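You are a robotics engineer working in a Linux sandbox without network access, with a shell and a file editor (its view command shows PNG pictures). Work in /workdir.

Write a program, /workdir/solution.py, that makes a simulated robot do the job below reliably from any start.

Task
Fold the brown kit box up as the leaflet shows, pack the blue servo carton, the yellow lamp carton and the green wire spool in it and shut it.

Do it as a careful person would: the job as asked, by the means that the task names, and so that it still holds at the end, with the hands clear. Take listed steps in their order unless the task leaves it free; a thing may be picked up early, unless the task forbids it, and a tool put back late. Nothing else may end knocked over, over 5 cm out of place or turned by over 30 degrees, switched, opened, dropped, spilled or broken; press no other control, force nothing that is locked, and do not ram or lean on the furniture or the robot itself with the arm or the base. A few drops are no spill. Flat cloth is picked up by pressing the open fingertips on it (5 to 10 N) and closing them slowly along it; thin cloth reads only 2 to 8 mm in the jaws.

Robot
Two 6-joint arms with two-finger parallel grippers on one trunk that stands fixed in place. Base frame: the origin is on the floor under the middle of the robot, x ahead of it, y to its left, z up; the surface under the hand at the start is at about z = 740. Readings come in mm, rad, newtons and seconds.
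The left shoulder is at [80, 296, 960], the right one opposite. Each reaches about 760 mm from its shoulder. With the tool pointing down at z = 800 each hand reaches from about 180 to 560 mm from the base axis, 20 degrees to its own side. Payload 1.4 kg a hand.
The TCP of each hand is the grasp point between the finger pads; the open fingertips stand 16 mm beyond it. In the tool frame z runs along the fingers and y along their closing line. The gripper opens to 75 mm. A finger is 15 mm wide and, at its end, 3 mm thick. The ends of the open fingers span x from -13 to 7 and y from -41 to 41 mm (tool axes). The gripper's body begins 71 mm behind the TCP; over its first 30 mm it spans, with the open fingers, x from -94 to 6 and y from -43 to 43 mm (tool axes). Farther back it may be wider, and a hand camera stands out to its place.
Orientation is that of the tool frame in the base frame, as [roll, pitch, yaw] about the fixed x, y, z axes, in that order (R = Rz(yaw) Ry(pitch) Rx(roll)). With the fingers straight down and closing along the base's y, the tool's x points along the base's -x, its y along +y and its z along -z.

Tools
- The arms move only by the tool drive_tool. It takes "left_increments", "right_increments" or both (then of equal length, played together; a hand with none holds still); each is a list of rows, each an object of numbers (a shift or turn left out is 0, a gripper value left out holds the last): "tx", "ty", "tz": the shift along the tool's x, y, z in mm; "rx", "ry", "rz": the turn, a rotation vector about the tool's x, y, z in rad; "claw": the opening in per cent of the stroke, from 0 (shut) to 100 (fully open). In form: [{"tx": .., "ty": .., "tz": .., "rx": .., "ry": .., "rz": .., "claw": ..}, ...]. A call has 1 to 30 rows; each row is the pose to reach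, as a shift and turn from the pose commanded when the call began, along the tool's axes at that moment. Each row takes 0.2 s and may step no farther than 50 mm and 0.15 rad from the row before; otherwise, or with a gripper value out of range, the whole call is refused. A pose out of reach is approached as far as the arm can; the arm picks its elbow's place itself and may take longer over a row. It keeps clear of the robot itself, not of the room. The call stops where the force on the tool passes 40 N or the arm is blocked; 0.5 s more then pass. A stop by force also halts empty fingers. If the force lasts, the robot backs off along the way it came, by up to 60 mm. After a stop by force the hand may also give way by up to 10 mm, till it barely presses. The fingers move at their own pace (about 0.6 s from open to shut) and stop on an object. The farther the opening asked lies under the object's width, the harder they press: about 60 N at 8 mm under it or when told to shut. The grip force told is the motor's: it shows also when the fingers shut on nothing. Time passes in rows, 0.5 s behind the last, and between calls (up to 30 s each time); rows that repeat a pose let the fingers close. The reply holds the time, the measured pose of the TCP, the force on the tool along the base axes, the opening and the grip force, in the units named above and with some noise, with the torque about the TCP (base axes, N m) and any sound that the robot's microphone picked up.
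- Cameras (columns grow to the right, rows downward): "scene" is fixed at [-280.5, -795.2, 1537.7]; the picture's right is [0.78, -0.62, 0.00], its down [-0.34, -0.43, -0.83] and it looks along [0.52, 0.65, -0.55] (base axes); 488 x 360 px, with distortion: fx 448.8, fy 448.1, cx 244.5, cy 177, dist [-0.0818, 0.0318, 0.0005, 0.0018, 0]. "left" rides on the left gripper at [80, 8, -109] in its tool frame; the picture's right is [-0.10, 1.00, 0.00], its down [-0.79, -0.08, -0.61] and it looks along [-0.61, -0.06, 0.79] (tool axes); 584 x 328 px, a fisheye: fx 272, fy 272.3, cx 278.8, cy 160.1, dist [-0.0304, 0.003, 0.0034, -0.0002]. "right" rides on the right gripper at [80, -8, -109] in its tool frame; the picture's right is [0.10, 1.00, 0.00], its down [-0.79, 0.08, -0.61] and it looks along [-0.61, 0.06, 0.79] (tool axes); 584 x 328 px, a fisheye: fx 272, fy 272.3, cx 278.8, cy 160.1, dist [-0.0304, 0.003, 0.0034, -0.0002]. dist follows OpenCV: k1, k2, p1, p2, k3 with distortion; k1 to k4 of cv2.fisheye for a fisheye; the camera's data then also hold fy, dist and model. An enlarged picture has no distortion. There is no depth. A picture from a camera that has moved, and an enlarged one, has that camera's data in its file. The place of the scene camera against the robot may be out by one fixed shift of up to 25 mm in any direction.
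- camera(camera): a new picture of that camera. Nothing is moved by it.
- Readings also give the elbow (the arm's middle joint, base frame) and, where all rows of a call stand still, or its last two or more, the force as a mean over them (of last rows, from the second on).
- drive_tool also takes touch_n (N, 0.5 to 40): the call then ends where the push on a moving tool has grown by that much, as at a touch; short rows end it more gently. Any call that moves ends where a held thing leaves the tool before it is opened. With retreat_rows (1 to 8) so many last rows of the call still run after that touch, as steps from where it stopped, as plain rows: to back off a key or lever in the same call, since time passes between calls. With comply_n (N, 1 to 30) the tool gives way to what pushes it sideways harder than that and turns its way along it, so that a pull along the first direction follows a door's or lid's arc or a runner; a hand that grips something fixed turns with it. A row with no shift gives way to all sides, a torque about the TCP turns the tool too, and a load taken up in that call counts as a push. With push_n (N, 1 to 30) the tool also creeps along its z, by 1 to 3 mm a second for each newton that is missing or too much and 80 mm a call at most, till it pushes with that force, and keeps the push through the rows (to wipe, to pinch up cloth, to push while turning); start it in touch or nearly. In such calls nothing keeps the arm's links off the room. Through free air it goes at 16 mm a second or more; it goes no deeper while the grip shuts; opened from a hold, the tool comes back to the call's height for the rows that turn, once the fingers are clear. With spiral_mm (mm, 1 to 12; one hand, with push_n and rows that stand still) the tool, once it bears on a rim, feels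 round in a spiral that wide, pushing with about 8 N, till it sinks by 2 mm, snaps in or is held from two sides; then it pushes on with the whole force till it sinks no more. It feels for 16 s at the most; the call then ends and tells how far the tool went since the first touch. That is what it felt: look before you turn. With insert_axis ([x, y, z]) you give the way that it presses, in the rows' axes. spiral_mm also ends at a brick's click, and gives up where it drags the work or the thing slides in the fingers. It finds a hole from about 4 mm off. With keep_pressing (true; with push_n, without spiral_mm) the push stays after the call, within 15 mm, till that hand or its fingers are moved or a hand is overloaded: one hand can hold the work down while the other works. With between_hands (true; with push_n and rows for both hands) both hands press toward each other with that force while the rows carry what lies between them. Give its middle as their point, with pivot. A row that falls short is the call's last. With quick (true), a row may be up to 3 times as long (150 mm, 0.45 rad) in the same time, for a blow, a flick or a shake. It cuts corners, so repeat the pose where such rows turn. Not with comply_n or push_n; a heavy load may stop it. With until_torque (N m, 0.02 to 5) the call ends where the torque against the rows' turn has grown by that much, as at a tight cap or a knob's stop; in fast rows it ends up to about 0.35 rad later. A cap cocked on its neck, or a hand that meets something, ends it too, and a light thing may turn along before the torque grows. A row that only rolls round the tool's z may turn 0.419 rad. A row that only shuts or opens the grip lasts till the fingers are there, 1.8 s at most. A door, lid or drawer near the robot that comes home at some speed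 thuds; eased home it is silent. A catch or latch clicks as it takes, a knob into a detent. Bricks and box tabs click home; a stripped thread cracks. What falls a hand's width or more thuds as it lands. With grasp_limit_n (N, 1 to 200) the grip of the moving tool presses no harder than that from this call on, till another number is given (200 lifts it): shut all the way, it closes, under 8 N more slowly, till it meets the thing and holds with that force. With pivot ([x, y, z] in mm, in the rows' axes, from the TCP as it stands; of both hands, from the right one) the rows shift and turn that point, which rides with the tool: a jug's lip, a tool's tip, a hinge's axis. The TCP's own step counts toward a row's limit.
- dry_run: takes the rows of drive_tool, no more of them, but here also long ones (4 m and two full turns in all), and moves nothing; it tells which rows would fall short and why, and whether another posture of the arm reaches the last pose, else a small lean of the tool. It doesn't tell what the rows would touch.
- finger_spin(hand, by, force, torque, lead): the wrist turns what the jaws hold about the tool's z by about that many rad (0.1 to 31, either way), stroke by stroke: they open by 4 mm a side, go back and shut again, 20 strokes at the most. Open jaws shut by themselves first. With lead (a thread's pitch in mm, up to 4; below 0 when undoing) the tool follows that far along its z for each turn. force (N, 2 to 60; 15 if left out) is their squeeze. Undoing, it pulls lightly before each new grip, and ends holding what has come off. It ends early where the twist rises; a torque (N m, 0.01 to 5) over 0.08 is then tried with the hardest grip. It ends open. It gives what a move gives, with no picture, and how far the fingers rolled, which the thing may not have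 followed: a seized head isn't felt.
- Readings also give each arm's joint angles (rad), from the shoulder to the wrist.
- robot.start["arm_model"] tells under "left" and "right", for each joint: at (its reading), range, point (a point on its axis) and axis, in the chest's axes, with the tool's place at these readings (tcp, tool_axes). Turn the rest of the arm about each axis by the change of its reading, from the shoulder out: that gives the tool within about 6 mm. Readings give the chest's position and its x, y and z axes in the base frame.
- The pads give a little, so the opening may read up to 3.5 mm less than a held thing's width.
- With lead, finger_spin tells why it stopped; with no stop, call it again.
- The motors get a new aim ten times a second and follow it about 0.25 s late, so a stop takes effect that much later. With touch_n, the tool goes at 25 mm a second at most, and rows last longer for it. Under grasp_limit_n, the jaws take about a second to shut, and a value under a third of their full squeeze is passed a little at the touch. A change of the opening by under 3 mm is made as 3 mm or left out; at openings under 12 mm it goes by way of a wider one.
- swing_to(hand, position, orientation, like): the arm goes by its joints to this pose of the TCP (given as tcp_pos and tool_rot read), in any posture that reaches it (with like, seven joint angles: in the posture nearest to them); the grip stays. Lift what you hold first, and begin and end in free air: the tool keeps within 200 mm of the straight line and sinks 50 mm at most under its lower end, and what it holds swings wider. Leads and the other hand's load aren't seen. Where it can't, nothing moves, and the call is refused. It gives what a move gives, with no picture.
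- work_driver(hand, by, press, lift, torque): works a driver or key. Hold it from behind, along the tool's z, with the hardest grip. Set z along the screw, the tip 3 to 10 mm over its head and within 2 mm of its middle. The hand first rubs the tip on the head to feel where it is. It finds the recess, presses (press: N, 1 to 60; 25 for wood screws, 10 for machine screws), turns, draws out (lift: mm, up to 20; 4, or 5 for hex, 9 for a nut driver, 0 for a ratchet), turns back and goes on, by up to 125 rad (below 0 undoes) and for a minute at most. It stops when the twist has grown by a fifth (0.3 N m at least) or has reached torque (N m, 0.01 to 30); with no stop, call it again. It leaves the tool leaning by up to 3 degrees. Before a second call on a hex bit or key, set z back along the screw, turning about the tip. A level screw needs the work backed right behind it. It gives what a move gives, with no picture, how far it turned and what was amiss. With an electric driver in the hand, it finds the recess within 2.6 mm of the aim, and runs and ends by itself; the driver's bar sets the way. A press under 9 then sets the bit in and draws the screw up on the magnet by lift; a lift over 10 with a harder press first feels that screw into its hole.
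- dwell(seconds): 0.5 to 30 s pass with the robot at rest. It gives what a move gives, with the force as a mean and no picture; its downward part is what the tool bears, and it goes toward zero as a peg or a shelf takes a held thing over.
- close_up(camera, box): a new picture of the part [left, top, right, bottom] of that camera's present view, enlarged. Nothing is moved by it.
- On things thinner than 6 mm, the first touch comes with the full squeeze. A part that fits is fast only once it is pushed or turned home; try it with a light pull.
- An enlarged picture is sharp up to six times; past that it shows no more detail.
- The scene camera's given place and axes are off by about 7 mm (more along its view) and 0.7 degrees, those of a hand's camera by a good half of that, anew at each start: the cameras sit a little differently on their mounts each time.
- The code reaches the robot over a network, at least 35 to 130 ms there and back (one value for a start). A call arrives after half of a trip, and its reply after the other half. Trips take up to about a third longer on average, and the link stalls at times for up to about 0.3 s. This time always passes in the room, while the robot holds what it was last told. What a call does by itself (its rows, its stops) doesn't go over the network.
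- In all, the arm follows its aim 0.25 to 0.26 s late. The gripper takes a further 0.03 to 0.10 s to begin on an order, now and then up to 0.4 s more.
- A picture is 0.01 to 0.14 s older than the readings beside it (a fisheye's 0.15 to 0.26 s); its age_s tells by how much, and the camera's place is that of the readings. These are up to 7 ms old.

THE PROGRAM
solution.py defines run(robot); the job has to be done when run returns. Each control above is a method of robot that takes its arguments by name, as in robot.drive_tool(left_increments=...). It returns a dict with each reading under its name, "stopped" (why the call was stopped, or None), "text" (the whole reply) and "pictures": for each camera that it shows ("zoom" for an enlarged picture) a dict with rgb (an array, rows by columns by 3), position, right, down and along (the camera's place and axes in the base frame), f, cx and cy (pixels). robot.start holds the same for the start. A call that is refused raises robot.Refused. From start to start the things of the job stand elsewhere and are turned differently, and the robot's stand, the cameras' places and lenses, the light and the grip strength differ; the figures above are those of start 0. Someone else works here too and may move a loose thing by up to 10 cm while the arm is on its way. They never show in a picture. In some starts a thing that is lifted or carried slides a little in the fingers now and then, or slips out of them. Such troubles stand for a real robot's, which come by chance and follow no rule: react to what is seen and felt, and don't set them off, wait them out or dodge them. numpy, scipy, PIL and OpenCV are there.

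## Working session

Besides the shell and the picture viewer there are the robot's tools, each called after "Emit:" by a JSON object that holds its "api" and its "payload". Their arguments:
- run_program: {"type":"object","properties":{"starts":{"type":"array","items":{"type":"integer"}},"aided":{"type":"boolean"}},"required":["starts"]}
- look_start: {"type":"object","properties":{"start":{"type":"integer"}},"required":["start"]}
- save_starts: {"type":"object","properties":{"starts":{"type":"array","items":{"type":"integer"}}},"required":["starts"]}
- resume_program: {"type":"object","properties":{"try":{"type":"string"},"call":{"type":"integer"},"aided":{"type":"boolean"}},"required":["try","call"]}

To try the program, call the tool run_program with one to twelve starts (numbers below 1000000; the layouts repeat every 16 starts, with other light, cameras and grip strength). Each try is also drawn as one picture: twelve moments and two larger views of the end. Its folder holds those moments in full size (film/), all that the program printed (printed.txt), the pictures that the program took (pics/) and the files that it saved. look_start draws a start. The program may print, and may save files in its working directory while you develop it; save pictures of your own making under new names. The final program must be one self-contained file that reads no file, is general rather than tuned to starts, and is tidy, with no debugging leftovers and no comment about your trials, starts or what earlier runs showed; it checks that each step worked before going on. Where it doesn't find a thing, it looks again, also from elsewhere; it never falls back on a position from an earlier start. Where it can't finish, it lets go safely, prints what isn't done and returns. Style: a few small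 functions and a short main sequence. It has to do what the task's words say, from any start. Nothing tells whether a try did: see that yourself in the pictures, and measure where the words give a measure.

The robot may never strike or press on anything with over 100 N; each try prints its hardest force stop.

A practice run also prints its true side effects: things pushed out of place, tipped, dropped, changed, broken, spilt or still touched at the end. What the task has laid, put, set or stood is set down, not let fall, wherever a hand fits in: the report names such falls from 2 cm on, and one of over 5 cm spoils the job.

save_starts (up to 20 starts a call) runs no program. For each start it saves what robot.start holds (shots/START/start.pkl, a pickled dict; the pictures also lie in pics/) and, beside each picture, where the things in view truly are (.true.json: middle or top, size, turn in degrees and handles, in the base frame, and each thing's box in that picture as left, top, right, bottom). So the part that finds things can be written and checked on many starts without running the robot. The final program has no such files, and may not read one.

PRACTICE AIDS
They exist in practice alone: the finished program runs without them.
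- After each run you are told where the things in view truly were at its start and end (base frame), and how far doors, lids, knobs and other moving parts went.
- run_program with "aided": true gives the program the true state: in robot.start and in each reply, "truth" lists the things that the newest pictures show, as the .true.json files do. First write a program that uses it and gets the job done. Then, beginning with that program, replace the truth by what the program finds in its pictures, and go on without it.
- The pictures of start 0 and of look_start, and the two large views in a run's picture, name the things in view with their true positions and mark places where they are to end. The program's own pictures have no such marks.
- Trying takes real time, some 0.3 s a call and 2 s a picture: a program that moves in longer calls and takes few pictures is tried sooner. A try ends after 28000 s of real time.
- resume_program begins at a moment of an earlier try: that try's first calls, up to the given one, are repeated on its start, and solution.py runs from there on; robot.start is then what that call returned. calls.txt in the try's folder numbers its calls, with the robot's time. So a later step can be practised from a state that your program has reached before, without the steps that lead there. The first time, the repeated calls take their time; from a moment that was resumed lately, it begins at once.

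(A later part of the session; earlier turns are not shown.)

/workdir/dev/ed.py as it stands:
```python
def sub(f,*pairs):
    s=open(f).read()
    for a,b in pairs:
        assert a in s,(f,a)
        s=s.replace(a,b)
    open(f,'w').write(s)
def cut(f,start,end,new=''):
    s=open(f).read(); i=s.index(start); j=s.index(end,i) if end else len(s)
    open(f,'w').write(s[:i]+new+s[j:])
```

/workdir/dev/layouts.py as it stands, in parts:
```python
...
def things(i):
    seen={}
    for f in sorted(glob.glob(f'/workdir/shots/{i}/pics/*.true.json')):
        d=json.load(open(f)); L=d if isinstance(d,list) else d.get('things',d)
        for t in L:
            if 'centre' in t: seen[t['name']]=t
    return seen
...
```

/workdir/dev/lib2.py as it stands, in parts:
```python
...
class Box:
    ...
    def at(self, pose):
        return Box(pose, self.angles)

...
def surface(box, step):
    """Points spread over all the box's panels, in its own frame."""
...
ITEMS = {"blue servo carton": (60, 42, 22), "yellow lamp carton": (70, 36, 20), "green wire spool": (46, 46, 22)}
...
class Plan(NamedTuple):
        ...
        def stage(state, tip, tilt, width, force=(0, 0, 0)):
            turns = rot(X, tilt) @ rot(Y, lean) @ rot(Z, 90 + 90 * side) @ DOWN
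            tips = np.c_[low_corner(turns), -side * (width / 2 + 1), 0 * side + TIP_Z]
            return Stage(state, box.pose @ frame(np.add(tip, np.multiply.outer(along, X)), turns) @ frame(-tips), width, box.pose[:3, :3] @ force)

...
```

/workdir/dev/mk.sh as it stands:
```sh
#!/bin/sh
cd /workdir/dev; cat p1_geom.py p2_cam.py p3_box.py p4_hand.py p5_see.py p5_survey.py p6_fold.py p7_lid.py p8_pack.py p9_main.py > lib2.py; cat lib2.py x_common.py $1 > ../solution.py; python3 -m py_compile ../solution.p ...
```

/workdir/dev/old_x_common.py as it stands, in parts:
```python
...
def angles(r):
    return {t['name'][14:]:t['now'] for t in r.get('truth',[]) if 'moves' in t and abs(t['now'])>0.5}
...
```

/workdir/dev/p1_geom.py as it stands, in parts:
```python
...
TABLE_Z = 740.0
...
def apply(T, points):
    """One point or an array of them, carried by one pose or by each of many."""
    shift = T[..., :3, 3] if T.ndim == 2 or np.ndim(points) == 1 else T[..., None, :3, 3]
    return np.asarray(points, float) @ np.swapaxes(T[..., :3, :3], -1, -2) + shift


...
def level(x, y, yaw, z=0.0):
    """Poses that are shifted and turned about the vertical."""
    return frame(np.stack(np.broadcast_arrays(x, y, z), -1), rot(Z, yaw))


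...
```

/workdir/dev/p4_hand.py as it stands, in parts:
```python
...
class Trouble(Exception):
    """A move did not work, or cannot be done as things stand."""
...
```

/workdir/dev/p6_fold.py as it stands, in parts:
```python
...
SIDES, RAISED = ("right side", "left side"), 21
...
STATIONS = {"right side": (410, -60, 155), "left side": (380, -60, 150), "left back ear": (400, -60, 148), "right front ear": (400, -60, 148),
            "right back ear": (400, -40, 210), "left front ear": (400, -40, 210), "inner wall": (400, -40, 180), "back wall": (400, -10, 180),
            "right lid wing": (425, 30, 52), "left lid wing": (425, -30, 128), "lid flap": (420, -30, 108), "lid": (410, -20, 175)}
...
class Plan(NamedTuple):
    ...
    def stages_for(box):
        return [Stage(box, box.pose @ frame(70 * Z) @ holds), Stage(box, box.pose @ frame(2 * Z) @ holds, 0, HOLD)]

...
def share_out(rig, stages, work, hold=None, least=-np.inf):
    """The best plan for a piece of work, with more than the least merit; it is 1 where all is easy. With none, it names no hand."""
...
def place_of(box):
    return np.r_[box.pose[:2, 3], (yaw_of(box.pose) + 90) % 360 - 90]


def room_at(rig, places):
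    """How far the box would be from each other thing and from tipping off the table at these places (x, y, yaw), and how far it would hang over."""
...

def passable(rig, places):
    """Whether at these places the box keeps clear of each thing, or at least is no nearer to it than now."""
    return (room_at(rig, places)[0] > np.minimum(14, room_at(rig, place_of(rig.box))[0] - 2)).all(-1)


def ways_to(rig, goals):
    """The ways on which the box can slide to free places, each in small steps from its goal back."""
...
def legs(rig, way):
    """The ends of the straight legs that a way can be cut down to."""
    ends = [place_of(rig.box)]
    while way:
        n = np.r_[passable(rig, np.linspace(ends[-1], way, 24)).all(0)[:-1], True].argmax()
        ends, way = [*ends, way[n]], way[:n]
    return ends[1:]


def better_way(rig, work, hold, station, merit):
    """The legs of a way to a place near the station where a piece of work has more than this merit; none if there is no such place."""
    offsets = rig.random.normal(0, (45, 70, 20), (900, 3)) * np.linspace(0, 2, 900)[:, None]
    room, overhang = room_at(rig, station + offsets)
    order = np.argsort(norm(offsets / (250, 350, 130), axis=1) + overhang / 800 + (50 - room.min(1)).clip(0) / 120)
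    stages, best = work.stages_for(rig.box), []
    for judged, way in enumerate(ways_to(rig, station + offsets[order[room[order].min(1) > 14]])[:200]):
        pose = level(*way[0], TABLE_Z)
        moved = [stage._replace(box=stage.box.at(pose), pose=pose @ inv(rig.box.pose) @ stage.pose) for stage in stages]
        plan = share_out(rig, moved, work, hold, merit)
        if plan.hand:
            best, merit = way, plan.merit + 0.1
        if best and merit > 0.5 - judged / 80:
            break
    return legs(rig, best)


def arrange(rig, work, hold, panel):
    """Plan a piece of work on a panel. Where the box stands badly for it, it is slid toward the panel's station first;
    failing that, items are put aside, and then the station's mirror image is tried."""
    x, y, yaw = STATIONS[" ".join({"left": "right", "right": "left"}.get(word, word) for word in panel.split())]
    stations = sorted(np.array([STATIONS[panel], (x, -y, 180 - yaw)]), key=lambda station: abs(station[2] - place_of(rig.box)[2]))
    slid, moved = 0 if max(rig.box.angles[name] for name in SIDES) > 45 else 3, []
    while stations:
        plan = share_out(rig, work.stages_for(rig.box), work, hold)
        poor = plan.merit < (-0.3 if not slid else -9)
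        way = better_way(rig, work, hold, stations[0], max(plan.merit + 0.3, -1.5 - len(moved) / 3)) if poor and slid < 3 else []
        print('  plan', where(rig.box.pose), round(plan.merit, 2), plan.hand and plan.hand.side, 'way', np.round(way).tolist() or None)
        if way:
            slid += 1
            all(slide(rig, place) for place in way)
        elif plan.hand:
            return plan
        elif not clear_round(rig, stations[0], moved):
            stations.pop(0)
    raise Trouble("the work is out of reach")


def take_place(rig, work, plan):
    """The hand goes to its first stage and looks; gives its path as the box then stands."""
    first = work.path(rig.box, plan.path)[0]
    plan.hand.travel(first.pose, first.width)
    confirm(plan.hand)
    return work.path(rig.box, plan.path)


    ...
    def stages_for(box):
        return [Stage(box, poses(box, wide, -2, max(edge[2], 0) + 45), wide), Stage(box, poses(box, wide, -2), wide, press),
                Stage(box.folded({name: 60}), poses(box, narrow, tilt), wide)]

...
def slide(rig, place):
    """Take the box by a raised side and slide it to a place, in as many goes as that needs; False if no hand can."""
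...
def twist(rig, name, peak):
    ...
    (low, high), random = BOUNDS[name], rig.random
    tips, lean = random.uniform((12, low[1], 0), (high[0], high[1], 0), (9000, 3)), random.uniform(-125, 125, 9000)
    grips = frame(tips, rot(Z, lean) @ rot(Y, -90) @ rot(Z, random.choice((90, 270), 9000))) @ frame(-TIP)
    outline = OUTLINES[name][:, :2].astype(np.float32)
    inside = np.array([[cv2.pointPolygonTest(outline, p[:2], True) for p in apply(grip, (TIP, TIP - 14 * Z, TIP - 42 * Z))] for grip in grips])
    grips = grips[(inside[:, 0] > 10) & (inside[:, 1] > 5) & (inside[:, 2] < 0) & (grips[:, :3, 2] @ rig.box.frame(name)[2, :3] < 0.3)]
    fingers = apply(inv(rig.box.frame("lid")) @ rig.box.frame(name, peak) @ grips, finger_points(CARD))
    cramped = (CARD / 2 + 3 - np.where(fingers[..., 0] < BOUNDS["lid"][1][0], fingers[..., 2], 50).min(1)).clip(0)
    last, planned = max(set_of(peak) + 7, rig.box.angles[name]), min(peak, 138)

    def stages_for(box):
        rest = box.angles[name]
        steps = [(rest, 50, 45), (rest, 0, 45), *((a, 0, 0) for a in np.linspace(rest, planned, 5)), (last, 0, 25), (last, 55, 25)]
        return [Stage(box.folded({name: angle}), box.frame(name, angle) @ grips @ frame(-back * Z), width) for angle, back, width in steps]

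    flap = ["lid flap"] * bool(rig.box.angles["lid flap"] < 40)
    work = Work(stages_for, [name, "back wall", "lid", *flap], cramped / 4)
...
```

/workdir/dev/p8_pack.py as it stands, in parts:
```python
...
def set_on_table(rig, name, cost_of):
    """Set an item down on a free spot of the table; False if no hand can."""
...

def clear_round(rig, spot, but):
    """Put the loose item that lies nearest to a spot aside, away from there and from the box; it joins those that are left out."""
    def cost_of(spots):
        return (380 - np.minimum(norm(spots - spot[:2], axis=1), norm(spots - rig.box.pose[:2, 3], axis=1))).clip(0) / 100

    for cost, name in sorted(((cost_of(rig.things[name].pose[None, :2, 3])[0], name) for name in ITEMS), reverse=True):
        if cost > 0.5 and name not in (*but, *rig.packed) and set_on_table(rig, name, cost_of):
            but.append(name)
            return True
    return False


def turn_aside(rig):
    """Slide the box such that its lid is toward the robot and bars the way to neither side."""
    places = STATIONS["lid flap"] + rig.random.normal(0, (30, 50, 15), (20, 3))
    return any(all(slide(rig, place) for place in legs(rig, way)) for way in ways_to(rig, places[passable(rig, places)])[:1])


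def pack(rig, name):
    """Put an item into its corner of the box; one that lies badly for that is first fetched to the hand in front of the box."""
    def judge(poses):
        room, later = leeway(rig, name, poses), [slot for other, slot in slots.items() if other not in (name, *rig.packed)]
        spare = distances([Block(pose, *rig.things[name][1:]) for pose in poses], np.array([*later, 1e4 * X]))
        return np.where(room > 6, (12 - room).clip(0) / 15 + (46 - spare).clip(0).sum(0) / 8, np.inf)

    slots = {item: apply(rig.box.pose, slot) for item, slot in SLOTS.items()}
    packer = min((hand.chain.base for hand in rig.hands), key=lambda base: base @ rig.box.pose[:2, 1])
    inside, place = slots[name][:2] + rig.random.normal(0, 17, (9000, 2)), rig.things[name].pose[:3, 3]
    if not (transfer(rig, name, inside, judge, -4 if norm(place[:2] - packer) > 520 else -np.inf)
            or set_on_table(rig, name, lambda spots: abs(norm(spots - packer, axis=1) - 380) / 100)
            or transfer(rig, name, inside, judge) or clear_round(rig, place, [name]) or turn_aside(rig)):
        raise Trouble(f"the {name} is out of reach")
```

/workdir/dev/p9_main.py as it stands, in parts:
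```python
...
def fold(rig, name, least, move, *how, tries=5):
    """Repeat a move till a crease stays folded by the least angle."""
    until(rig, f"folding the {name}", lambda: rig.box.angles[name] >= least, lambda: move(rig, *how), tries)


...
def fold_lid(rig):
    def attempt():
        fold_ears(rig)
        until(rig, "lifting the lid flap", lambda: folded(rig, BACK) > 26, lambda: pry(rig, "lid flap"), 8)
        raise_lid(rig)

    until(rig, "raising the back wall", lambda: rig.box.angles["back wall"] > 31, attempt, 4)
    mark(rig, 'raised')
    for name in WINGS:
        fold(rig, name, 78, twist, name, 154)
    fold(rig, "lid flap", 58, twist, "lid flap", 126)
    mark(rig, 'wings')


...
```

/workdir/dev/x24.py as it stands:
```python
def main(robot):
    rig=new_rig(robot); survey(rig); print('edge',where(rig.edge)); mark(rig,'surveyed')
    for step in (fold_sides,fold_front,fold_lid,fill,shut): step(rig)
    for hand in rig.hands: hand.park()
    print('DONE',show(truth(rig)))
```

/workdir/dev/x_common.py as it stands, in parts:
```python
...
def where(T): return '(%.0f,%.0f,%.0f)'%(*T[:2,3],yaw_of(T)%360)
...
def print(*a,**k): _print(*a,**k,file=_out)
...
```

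View /workdir/v/a.png

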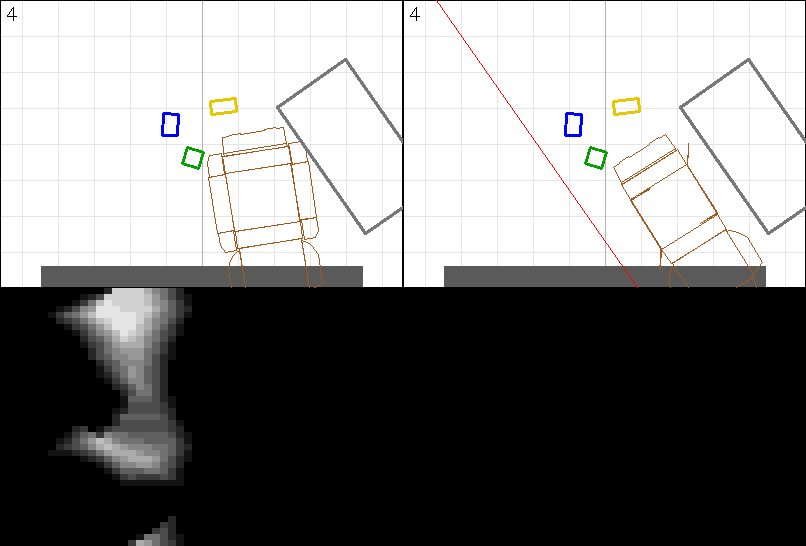

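```bash
cd /workdir/dev; cat > e81.py <<'EOF'
from ed import *
cut('p6_fold.py','def better_way(','def take_place(','''def better_way(rig, work, hold, station, merit):
    """The way to a place near the station where a piece of work has more than this merit; empty if there is no such place."""
    offsets = rig.random.normal(0, (45, 70, 20), (900, 3)) * np.linspace(0, 2, 900)[:, None]
    room, overhang = room_at(rig, station + offsets)
    order = np.argsort(norm(offsets / (250, 350, 130), axis=1) + overhang / 800 + (50 - room.min(1)).clip(0) / 120)
    stages, best = work.stages_for(rig.box), []
    for judged, way in enumerate(ways_to(rig, station + offsets[order[room[order].min(1) > 14]])[:200]):
        pose = level(*way[0], TABLE_Z)
        moved = [stage._replace(box=stage.box.at(pose), pose=pose @ inv(rig.box.pose) @ stage.pose) for stage in stages]
        plan = share_out(rig, moved, work, hold, merit)
        if plan.hand:
            best, merit = way, plan.merit + 0.1
        if best and merit > 0.5 - judged / 80:
            break
    return best


def without_items(rig):
    bare = copy(rig)
    bare.things = {name: block for name, block in rig.things.items() if name not in ITEMS}
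    return bare


def arrange(rig, work, hold, panel):
    """Plan a piece of work on a panel. Where the box stands badly for it, it is slid toward the panel's station, if need be
    after items have been put out of its way; failing that, the station's mirror image is tried."""
    x, y, yaw = STATIONS[" ".join({"left": "right", "right": "left"}.get(word, word) for word in panel.split())]
    stations = sorted(np.array([STATIONS[panel], (x, -y, 180 - yaw)]), key=lambda station: abs(station[2] - place_of(rig.box)[2]))
    slid, cleared = 0 if max(rig.box.angles[name] for name in SIDES) > 45 else 3, 0
    while stations:
        plan = share_out(rig, work.stages_for(rig.box), work, hold)
        poor, least = plan.merit < (-0.3 if not slid else -9), max(plan.merit + 0.3, -1.5 - cleared / 2 - (len(stations) == 1))
        way = better_way(rig, work, hold, stations[0], least) if poor and slid < 3 else []
        print('  plan', where(rig.box.pose), round(plan.merit, 2), plan.hand and plan.hand.side, 'way', np.round(legs(rig, way)).tolist() or None)
        if way:
            slid += 1
            all(slide(rig, place) for place in legs(rig, way))
        elif plan.hand:
            return plan
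        else:
            way = better_way(without_items(rig), work, hold, stations[0], least) if slid < 3 else []
            swept = apply(level(*np.transpose([*way, place_of(rig.box)]), TABLE_Z), surface(rig.box, 25))
            if cleared < 4 and (way or slid > 2 or len(stations) == 1) and clear_from(rig, swept.reshape(-1, 3)):
                cleared += 1
            else:
                stations.pop(0)
    raise Trouble("the work is out of reach")


''')
cut('p8_pack.py','def clear_round(','def turn_aside(','''def clear_from(rig, points, but=None):
    """Put the loose items that lie near these points farther away from them; False if none is moved."""
    def cost_of(spots):
        return (150 - KDTree(points[:, :2]).query(spots)[0]).clip(0) / 25

    costs = {name: cost_of(rig.things[name].pose[:2, 3]) for name in ITEMS if name not in (but, *rig.packed)}
    return any([set_on_table(rig, name, lambda spots: np.where(cost_of(spots) < costs[name] - 1, cost_of(spots), np.inf))
                for name in sorted(costs, key=costs.get, reverse=True) if costs[name] > 2])


''')
sub('p8_pack.py',("clear_round(rig, place, [name])","clear_from(rig, place[None], name)"))
EOF
python3 e81.py && ./mk.sh x24.py && export OMP_NUM_THREADS=1 && (timeout 400 python3 sim.py 4 20 > s1.txt 2>&1 & timeout 400 python3 sim.py 13 29 > s2.txt 2>&1; wait; cat s1.txt s2.txt); grep way sim_4.txt | grep -v None
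```

```text
Traceback (most recent call last):
  File "/workdir/dev/sim.py", line 50, in <module>
    for step in (fold_sides,fold_front,fold_lid,fill,shut): step(rig); ims.append(drig(rig,i))
                                                            ~~~~^^^^^
  File "/workdir/solution.py", line 2130, in fold_front
    until(rig, "locking the front wall", lambda: rig.locked and rig.clicks, attempt, 6)
    ~~~~~^^^^^^^^^^^^^^^^^^^^^^^^^^^^^^^^^^^^^^^^^^^^^^^^^^^^^^^^^^^^^^^^^^^^^^^^^^^^^^
  File "/workdir/solution.py", line 2066, in until
    move()
    ~~~~^^
  File "/workdir/solution.py", line 2120, in attempt
    fold_ears(rig)
    ~~~~~~~~~^^^^^
  File "/workdir/solution.py", line 2115, in fold_ears
    fold(rig, name, 85, push_ear, name)
    ~~~~^^^^^^^^^^^^^^^^^^^^^^^^^^^^^^^
  File "/workdir/solution.py", line 2075, in fold
    until(rig, f"folding the {name}", lambda: rig.box.angles[name] >= least, lambda: move(rig, *how), tries)
    ~~~~~^^^^^^^^^^^^^^^^^^^^^^^^^^^^^^^^^^^^^^^^^^^^^^^^^^^^^^^^^^^^^^^^^^^^^^^^^^^^^^^^^^^^^^^^^^^^^^^^^^^
  File "/workdir/solution.py", line 2066, in until
    move()
    ~~~~^^
  File "/workdir/solution.py", line 2075, in <lambda>
    until(rig, f"folding the {name}", lambda: rig.box.angles[name] >= least, lambda: move(rig, *how), tries)
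                                                                                     ~~~~^^^^^^^^^^^
  File "/workdir/solution.py", line 1610, in push_ear
    push(rig, name, 162, lambda box: touch(box)[0], lambda angle, strain: 0.03 * strain, cost)
    ~~~~^^^^^^^^^^^^^^^^^^^^^^^^^^^^^^^^^^^^^^^^^^^^^^^^^^^^^^^^^^^^^^^^^^^^^^^^^^^^^^^^^^^^^^
  File "/workdir/solution.py", line 1580, in push
    hand, stages, _ = take_places(rig, Work(stages_for, [name, PANELS[name][0]], cost - cost.min()), holding(rig), name)
                      ~~~~~~~~~~~^^^^^^^^^^^^^^^^^^^^^^^^^^^^^^^^^^^^^^^^^^^^^^^^^^^^^^^^^^^^^^^^^^^^^^^^^^^^^^^^^^^^^^^
  File "/workdir/solution.py", line 1360, in take_places
    plan = arrange(rig, work, hold, panel)
  File "/workdir/solution.py", line 1337, in arrange
    if cleared < 4 and (way or slid > 2 or len(stations) == 1) and clear_from(rig, swept.reshape(-1, 3)):
                                                                   ~~~~~~~~~~^^^^^^^^^^^^^^^^^^^^^^^^^^^
  File "/workdir/solution.py", line 2015, in clear_from
    costs = {name: cost_of(rig.things[name].pose[:2, 3]) for name in ITEMS if name not in (but, *rig.packed)}
                   ~~~~~~~^^^^^^^^^^^^^^^^^^^^^^^^^^^^^^
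  File "/workdir/solution.py", line 2013, in cost_of
    return (150 - KDTree(points[:, :2]).query(spots)[0]).clip(0) / 25
           ^^^^^^^^^^^^^^^^^^^^^^^^^^^^^^^^^^^^^^^^^^^^^^^^^^
AttributeError: 'float' object has no attribute 'clip'
4  PRrs:1.0r PRrs:1.0r PRrs:1.0r TUrs:0.1r PUrs:0.2l PRls:1.0r PRls:1.0r PRls:1.0r TUls:0.2r PUls:X>[318,-153,138]~~~~:0.2r PUlbe:-0.8r>[309,-44,175]~~~~~:-0.1r PUrfe:X>[327,-192,122]~~~~~:0.5l PUrbe:X:X MARK end t374 cpu63
Traceback (most recent call last):
  File "/workdir/dev/sim.py", line 50, in <module>
    for step in (fold_sides,fold_front,fold_lid,fill,shut): step(rig); ims.append(drig(rig,i))
                                                            ~~~~^^^^^
  File "/workdir/solution.py", line 2130, in fold_front
    until(rig, "locking the front wall", lambda: rig.locked and rig.clicks, attempt, 6)
    ~~~~~^^^^^^^^^^^^^^^^^^^^^^^^^^^^^^^^^^^^^^^^^^^^^^^^^^^^^^^^^^^^^^^^^^^^^^^^^^^^^^
  File "/workdir/solution.py", line 2066, in until
    move()
    ~~~~^^
  File "/workdir/solution.py", line 2120, in attempt
    fold_ears(rig)
    ~~~~~~~~~^^^^^
  File "/workdir/solution.py", line 2115, in fold_ears
    fold(rig, name, 85, push_ear, name)
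    ~~~~^^^^^^^^^^^^^^^^^^^^^^^^^^^^^^^
  File "/workdir/solution.py", line 2075, in fold
    until(rig, f"folding the {name}", lambda: rig.box.angles[name] >= least, lambda: move(rig, *how), tries)
    ~~~~~^^^^^^^^^^^^^^^^^^^^^^^^^^^^^^^^^^^^^^^^^^^^^^^^^^^^^^^^^^^^^^^^^^^^^^^^^^^^^^^^^^^^^^^^^^^^^^^^^^^
  File "/workdir/solution.py", line 2066, in until
    move()
    ~~~~^^
  File "/workdir/solution.py", line 2075, in <lambda>
    until(rig, f"folding the {name}", lambda: rig.box.angles[name] >= least, lambda: move(rig, *how), tries)
                                                                                     ~~~~^^^^^^^^^^^
  File "/workdir/solution.py", line 1610, in push_ear
    push(rig, name, 162, lambda box: touch(box)[0], lambda angle, strain: 0.03 * strain, cost)
    ~~~~^^^^^^^^^^^^^^^^^^^^^^^^^^^^^^^^^^^^^^^^^^^^^^^^^^^^^^^^^^^^^^^^^^^^^^^^^^^^^^^^^^^^^^
  File "/workdir/solution.py", line 1580, in push
    hand, stages, _ = take_places(rig, Work(stages_for, [name, PANELS[name][0]], cost - cost.min()), holding(rig), name)
                      ~~~~~~~~~~~^^^^^^^^^^^^^^^^^^^^^^^^^^^^^^^^^^^^^^^^^^^^^^^^^^^^^^^^^^^^^^^^^^^^^^^^^^^^^^^^^^^^^^^
  File "/workdir/solution.py", line 1360, in take_places
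    plan = arrange(rig, work, hold, panel)
  File "/workdir/solution.py", line 1337, in arrange
    if cleared < 4 and (way or slid > 2 or len(stations) == 1) and clear_from(rig, swept.reshape(-1, 3)):
                                                                   ~~~~~~~~~~^^^^^^^^^^^^^^^^^^^^^^^^^^^
  File "/workdir/solution.py", line 2015, in clear_from
    costs = {name: cost_of(rig.things[name].pose[:2, 3]) for name in ITEMS if name not in (but, *rig.packed)}
                   ~~~~~~~^^^^^^^^^^^^^^^^^^^^^^^^^^^^^^
  File "/workdir/solution.py", line 2013, in cost_of
    return (150 - KDTree(points[:, :2]).query(spots)[0]).clip(0) / 25
           ^^^^^^^^^^^^^^^^^^^^^^^^^^^^^^^^^^^^^^^^^^^^^^^^^^
AttributeError: 'float' object has no attribute 'clip'
20  PRrs:1.0r PRrs:1.0r PRrs:1.0r TUrs:0.1r PUrs:0.2l PRls:1.0r PRls:1.0r PRls:1.0r PRls:1.0r TUls:0.4r PUls:X>[264,-123,153]~~~~:0.1r PUlbe:-0.7r PUrfe:X>[316,-165,135]~:0.5l PUrbe:X MARK end t306 cpu53
Traceback (most recent call last):
  File "/workdir/dev/sim.py", line 50, in <module>
    for step in (fold_sides,fold_front,fold_lid,fill,shut): step(rig); ims.append(drig(rig,i))
                                                            ~~~~^^^^^
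  File "/workdir/solution.py", line 2102, in fold_sides
    fold(rig, name, 86, raise_side, name, iter((-0.3, -0.6, -1)), tries=11)
    ~~~~^^^^^^^^^^^^^^^^^^^^^^^^^^^^^^^^^^^^^^^^^^^^^^^^^^^^^^^^^^^^^^^^^^^
  File "/workdir/solution.py", line 2075, in fold
    until(rig, f"folding the {name}", lambda: rig.box.angles[name] >= least, lambda: move(rig, *how), tries)
    ~~~~~^^^^^^^^^^^^^^^^^^^^^^^^^^^^^^^^^^^^^^^^^^^^^^^^^^^^^^^^^^^^^^^^^^^^^^^^^^^^^^^^^^^^^^^^^^^^^^^^^^^
  File "/workdir/solution.py", line 2066, in until
    move()
    ~~~~^^
  File "/workdir/solution.py", line 2075, in <lambda>
    until(rig, f"folding the {name}", lambda: rig.box.angles[name] >= least, lambda: move(rig, *how), tries)
                                                                                     ~~~~^^^^^^^^^^^
  File "/workdir/solution.py", line 2086, in raise_side
    push_side(rig, name, 155)
    ~~~~~~~~~^^^^^^^^^^^^^^^^
  File "/workdir/solution.py", line 1592, in push_side
    push(rig, name, peak, lambda box: touching(box, name, np.tile(36 * X, (len(turns), 1)), box.pose[:3, :3] @ turns)[0],
    ~~~~^^^^^^^^^^^^^^^^^^^^^^^^^^^^^^^^^^^^^^^^^^^^^^^^^^^^^^^^^^^^^^^^^^^^^^^^^^^^^^^^^^^^^^^^^^^^^^^^^^^^^^^^^^^^^^^^^
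  File "/workdir/solution.py", line 1580, in push
    hand, stages, _ = take_places(rig, Work(stages_for, [name, PANELS[name][0]], cost - cost.min()), holding(rig), name)
                      ~~~~~~~~~~~^^^^^^^^^^^^^^^^^^^^^^^^^^^^^^^^^^^^^^^^^^^^^^^^^^^^^^^^^^^^^^^^^^^^^^^^^^^^^^^^^^^^^^^
  File "/workdir/solution.py", line 1360, in take_places
    plan = arrange(rig, work, hold, panel)
  File "/workdir/solution.py", line 1337, in arrange
    if cleared < 4 and (way or slid > 2 or len(stations) == 1) and clear_from(rig, swept.reshape(-1, 3)):
                                                                   ~~~~~~~~~~^^^^^^^^^^^^^^^^^^^^^^^^^^^
  File "/workdir/solution.py", line 2015, in clear_from
    costs = {name: cost_of(rig.things[name].pose[:2, 3]) for name in ITEMS if name not in (but, *rig.packed)}
                   ~~~~~~~^^^^^^^^^^^^^^^^^^^^^^^^^^^^^^
  File "/workdir/solution.py", line 2013, in cost_of
    return (150 - KDTree(points[:, :2]).query(spots)[0]).clip(0) / 25
           ^^^^^^^^^^^^^^^^^^^^^^^^^^^^^^^^^^^^^^^^^^^^^^^^^^
AttributeError: 'float' object has no attribute 'clip'
13  PRls:0.9r PRls:0.9r PRls:0.9r PRls:0.9r TUls:0.5r PUls:0.2r PRrs:X>[294,-145,130]~:0.6r PRrs:0.6r PRrs:0.5r PRrs:0.5r TUrs:X>[396,64,156]~~~:0.2r PUrs:X MARK end t180 cpu23
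Traceback (most recent call last):
  File "/workdir/dev/sim.py", line 50, in <module>
    for step in (fold_sides,fold_front,fold_lid,fill,shut): step(rig); ims.append(drig(rig,i))
                                                            ~~~~^^^^^
  File "/workdir/solution.py", line 2102, in fold_sides
    fold(rig, name, 86, raise_side, name, iter((-0.3, -0.6, -1)), tries=11)
    ~~~~^^^^^^^^^^^^^^^^^^^^^^^^^^^^^^^^^^^^^^^^^^^^^^^^^^^^^^^^^^^^^^^^^^^
  File "/workdir/solution.py", line 2075, in fold
    until(rig, f"folding the {name}", lambda: rig.box.angles[name] >= least, lambda: move(rig, *how), tries)
    ~~~~~^^^^^^^^^^^^^^^^^^^^^^^^^^^^^^^^^^^^^^^^^^^^^^^^^^^^^^^^^^^^^^^^^^^^^^^^^^^^^^^^^^^^^^^^^^^^^^^^^^^
  File "/workdir/solution.py", line 2066, in until
    move()
    ~~~~^^
  File "/workdir/solution.py", line 2075, in <lambda>
    until(rig, f"folding the {name}", lambda: rig.box.angles[name] >= least, lambda: move(rig, *how), tries)
                                                                                     ~~~~^^^^^^^^^^^
  File "/workdir/solution.py", line 2088, in raise_side
    turn_up(rig, name)
    ~~~~~~~^^^^^^^^^^^
  File "/workdir/solution.py", line 1507, in turn_up
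    carry(rig, name, work, arrange(rig, work, None, name), 53)
                           ~~~~~~~^^^^^^^^^^^^^^^^^^^^^^^
  File "/workdir/solution.py", line 1337, in arrange
    if cleared < 4 and (way or slid > 2 or len(stations) == 1) and clear_from(rig, swept.reshape(-1, 3)):
                                                                   ~~~~~~~~~~^^^^^^^^^^^^^^^^^^^^^^^^^^^
  File "/workdir/solution.py", line 2015, in clear_from
    costs = {name: cost_of(rig.things[name].pose[:2, 3]) for name in ITEMS if name not in (but, *rig.packed)}
                   ~~~~~~~^^^^^^^^^^^^^^^^^^^^^^^^^^^^^^
  File "/workdir/solution.py", line 2013, in cost_of
    return (150 - KDTree(points[:, :2]).query(spots)[0]).clip(0) / 25
           ^^^^^^^^^^^^^^^^^^^^^^^^^^^^^^^^^^^^^^^^^^^^^^^^^^
AttributeError: 'float' object has no attribute 'clip'
29  PRls:0.9r PRls:0.9r PRls:0.9r TUls:0.2r PUls:0.2r PRrs:X>[297,-149,130]~:0.5r PRrs:0.5r PRrs:0.5r PRrs:0.5r TUrs:X MARK end t130 cpu11
  plan (318,-153,138) -0.76 right way [[269.0, -122.0, 149.0], [260.0, -75.0, 160.0], [275.0, -69.0, 167.0], [300.0, -50.0, 176.0], [309.0, -44.0, 175.0]]
```

```bash
cd /workdir/dev; cat > e82.py <<'EOF'
from ed import *
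sub('p8_pack.py',("return (150 - KDTree(points[:, :2]).query(spots)[0]).clip(0) / 25","return np.maximum(150 - KDTree(points[:, :2]).query(spots)[0], 0) / 25"))
sub('p6_fold.py',("def passable(rig, places):","def passable(rig, places, margin=14):"),
("np.minimum(14, room_at(rig, place_of(rig.box))[0] - 2)","np.minimum(margin, room_at(rig, place_of(rig.box))[0] + margin / 2 - 9)"),
("np.linspace(ends[-1], way, 24)).all(0)","np.linspace(ends[-1], way, 24), 8).all(0)"),
("""        if plan.hand:
            best, merit = way, plan.merit + 0.1
""","""        gain = plan.merit - (len(legs(rig, way)) - 1) / 8 if plan.hand else -np.inf
        if gain > merit:
            best, merit = way, gain + 0.1
"""))
EOF
python3 e82.py && ./mk.sh x24.py && export OMP_NUM_THREADS=1 && (timeout 500 python3 sim.py 4 20 > s1.txt 2>&1 & timeout 500 python3 sim.py 13 29 > s2.txt 2>&1; wait; cat s1.txt s2.txt | cut -c1-1500 | tail -20); grep way sim_4.txt | grep -v None
```

```text
4  PRrs:1.0r PRrs:1.0r PRrs:1.0r TUrs:0.1r PUrs:0.2l PRls:1.0r PRls:1.0r PRls:1.0r TUls:0.2r PUls:X>[296,-162,139]~:0.2r PUlbe:-0.8r PUrfe:0.5l PUrbe:X Tg-4.83 Tb-5.64 Ty-3.23L:X Tg-inf Tb-inf Ty-inf:X Tg-2.93 Ty-6.14L:X>[398,-14,32]~~:0.0l PUlfe:0.6r PRiw:1.0r PRiw:1.0r PRiw:1.0r RO:X>[383,-1,0]~:-0.3r SE:1.0r PRlf:X Ty-2.26L Tg-2.63 Tb-2.02:X>[418,-39,-24]~:0.1l PRlf:0.1l PRlf:0.1l RAL:-0.6l>[420,-24,-2]~:0.5l TWrlw:X>[440,0,46]~:-0.3l TWllw:X>[434,-28,129]~~:-0.0r TWlf:X Tg-inf Ty-inf:X>[509,24,67]~:-0.4r:X>[419,-19,3]~~:0.9l Tb-1.48L Ty-4.32 Ty-2.23L Ty-1.02 Tg-0.03 SH:0.9l MARK end t965 cpu241
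20  PRrs:1.0r PRrs:1.0r PRrs:1.0r TUrs:0.1r PUrs:0.2l PRls:1.0r PRls:1.0r PRls:1.0r PRls:1.0r TUls:0.4r PUls:X>[264,-123,153]~~:0.1r PUlbe:-0.9r PUrfe:X>[309,-147,129]~:0.5l PUrbe:X Tg-inf Tb-3.48 Ty-4.62:X Tg-4.49:X>[473,67,138]~~:-1.1r PUlfe:X>[339,-11,178]~:0.0l PRiw:X>[373,-63,144]~:0.9l PRiw:0.9l PRiw:0.8l RO:-0.6l>[400,-11,160]~:0.2l SE:1.0l PRlf:0.8r PRlf:0.8r PRlf:0.8r RAL:X:X>[408,-27,-6]~~~~:0.4l TWrlw:X>[442,13,57]~:-0.1l TWllw:X>[419,-2,139]~~:0.5r TWlf:X:X>[476,37,63]~~~:-0.3r:X>[405,-27,0]~:0.9l Tb-3.96 Ty-inf Ty-3.92 Ty-5.88 Ty-3.69 Ty-9.75 Ty-3.53 Ty-4.07L Ty-2.9L Ty-0.38 Tg-0.02 SH:0.9l MARK end t1028 cpu198
13  PRls:0.9r PRls:0.9r PRls:0.9r PRls:0.9r TUls:0.5r PUls:0.2r PRrs:X>[294,-145,130]~:0.6r PRrs:0.6r PRrs:0.5r PRrs:0.5r TUrs:X>[396,64,156]~~:0.2r PUrs:X Ty-2.08 Tb-1.27 Tg-2.59:X>[424,-48,134]~:0.2l PUlbe:-0.1r PUrfe:0.8l PUrbe:X>[471,66,143]~:-1.0r PUlfe:X>[334,7,160]~:-0.8l PRiw:X>[397,9,152]~:1.0l PRiw:1.0l PRiw:1.0l RO:0.0l SE:1.0l PRlf:0.6r PRlf:0.6r PRlf:0.6r RAL:X:X>[403,-9,-2]~~~~:0.5l TWrlw:X>[433,30,52]~:-0.1l TWllw:X>[435,-30,127]~~:0.6r TWlf:X>[452,-51,109]~:X Tb-2.53L:X:X>[479,30,69]~:-0.4r:X>[418,2,1]~~:0.9l Tb-2.31L Ty-2.93 Tg-inf Tg-2.72 Tg0.57 SH:0.9l MARK end t968 cpu229
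29  PRls:0.9r PRls:0.9r PRls:0.9r TUls:0.2r PUls:0.2r PRrs:X>[297,-149,130]~:0.5r PRrs:0.5r PRrs:0.5r PRrs:0.5r TUrs:X Ty-0.73 Tb-0.98L Tg-4.45:X>[391,-58,140]~:0.4r PUrs:X>[426,-83,126]~:0.3l PUlbe:-0.3r PUrfe:0.3l PUrbe:X>[396,29,243]~~~:0.6r PUlfe:-0.8l>[407,35,233]~:-0.1l PRiw:X>[382,-27,146]~~~~:0.9l PRiw:0.9l PRiw:0.9l RO:-0.5l>[404,40,166]~:0.5l SE:1.0l PRlf:1.0r PRlf:1.0r PRlf:1.0r RAL:X Ty-3.33 Tg-inf:X>[485,122,167]~:-0.5r TWrlw:-1.4r>[441,20,47]~~:-0.4l TWllw:X>[433,-25,128]~~:0.5r TWlf:X>[454,-55,106]~:-0.2l:X>[410,-19,174]~:-0.1r Tb-inf Tb-4.76L Tb-6.65 Tb-4.52L Tb-2.03 Ty-1.8 Tg-0.48 SH:-0.1r MARK end t996 cpu178
  plan (418,-39,336) -0.58 left way [[420.0, -24.0, -2.0]]
```

```bash
cd /workdir/dev; cat > e83.py <<'EOF'
from ed import *
sub('p6_fold.py',("min(peak, 138)","min(peak - 16, 138)"))
sub('p9_main.py',('fold(rig, "lid flap", 58, twist','fold(rig, "lid flap", 52, twist'))
EOF
python3 e83.py && ./mk.sh x24.py && export OMP_NUM_THREADS=1 && (timeout 200 python3 sim.py 2 > s1.txt 2>&1 & timeout 200 python3 sim.py 9 > s2.txt 2>&1; wait; cat s1.txt s2.txt | cut -c1-1500 | tail -20)
```

```text
2  PRrs:0.6r PRrs:0.6r PRrs:0.6r TUrs:-0.7r PUrs:X>[422,-82,165]~:0.1l PRls:0.7r PRls:0.7r PRls:0.7r PRls:0.7r TUls:-0.7r>[396,-81,147]~:0.2r PUls:-0.4r>[393,-78,140]~:0.1r PUlbe:-0.1r PUrfe:0.8l PUrbe:X>[378,-85,204]~:0.3r PUlfe:-0.1l PRiw:0.2r PRiw:0.2r PRiw:0.2r RO:X>[406,-63,178]~:-0.2l SE:0.9l PRlf:1.0r PRlf:1.0r PRlf:1.0r RAL:0.4r TWrlw:X>[446,-1,46]~~:-0.2l TWllw:X>[434,-23,129]~~:0.7r TWlf:X>[434,-6,103]~:0.2l:X>[410,-20,175]~~:0.8r Tb-1.34 Ty-0.24 Tg0.53 SH:0.8r MARK end t854 cpu82
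9  PRrs:0.4r PRrs:0.4r PRrs:0.4r TUrs:-0.2l PUrs:0.2r PRls:-2.2l>[409,-50,165]~:0.7r PRls:0.7r PRls:0.7r PRls:0.7r TUls:-0.3r PUls:X>[391,-86,167]~:-0.4r PUlbe:0.1r PUrfe:0.3l PUrbe:X>[418,-39,204]~:0.7r PUlfe:-0.3l>[409,-36,209]~:0.1l PRiw:X>[400,-40,180]~:0.7l PRiw:0.7l PRiw:0.7l RO:-0.1l SE:0.9r PRlf:1.0r PRlf:1.0r PRlf:1.0r RAL:0.3r TWrlw:X>[447,40,45]~~:0.0l TWllw:X>[436,-26,131]~~:0.6r TWlf:X>[456,-40,106]~:0.3l:X>[410,-20,175]~~:0.8r Tb-1.99 Ty-1.23 Tg-0.03 SH:0.8r MARK end t873 cpu67
```

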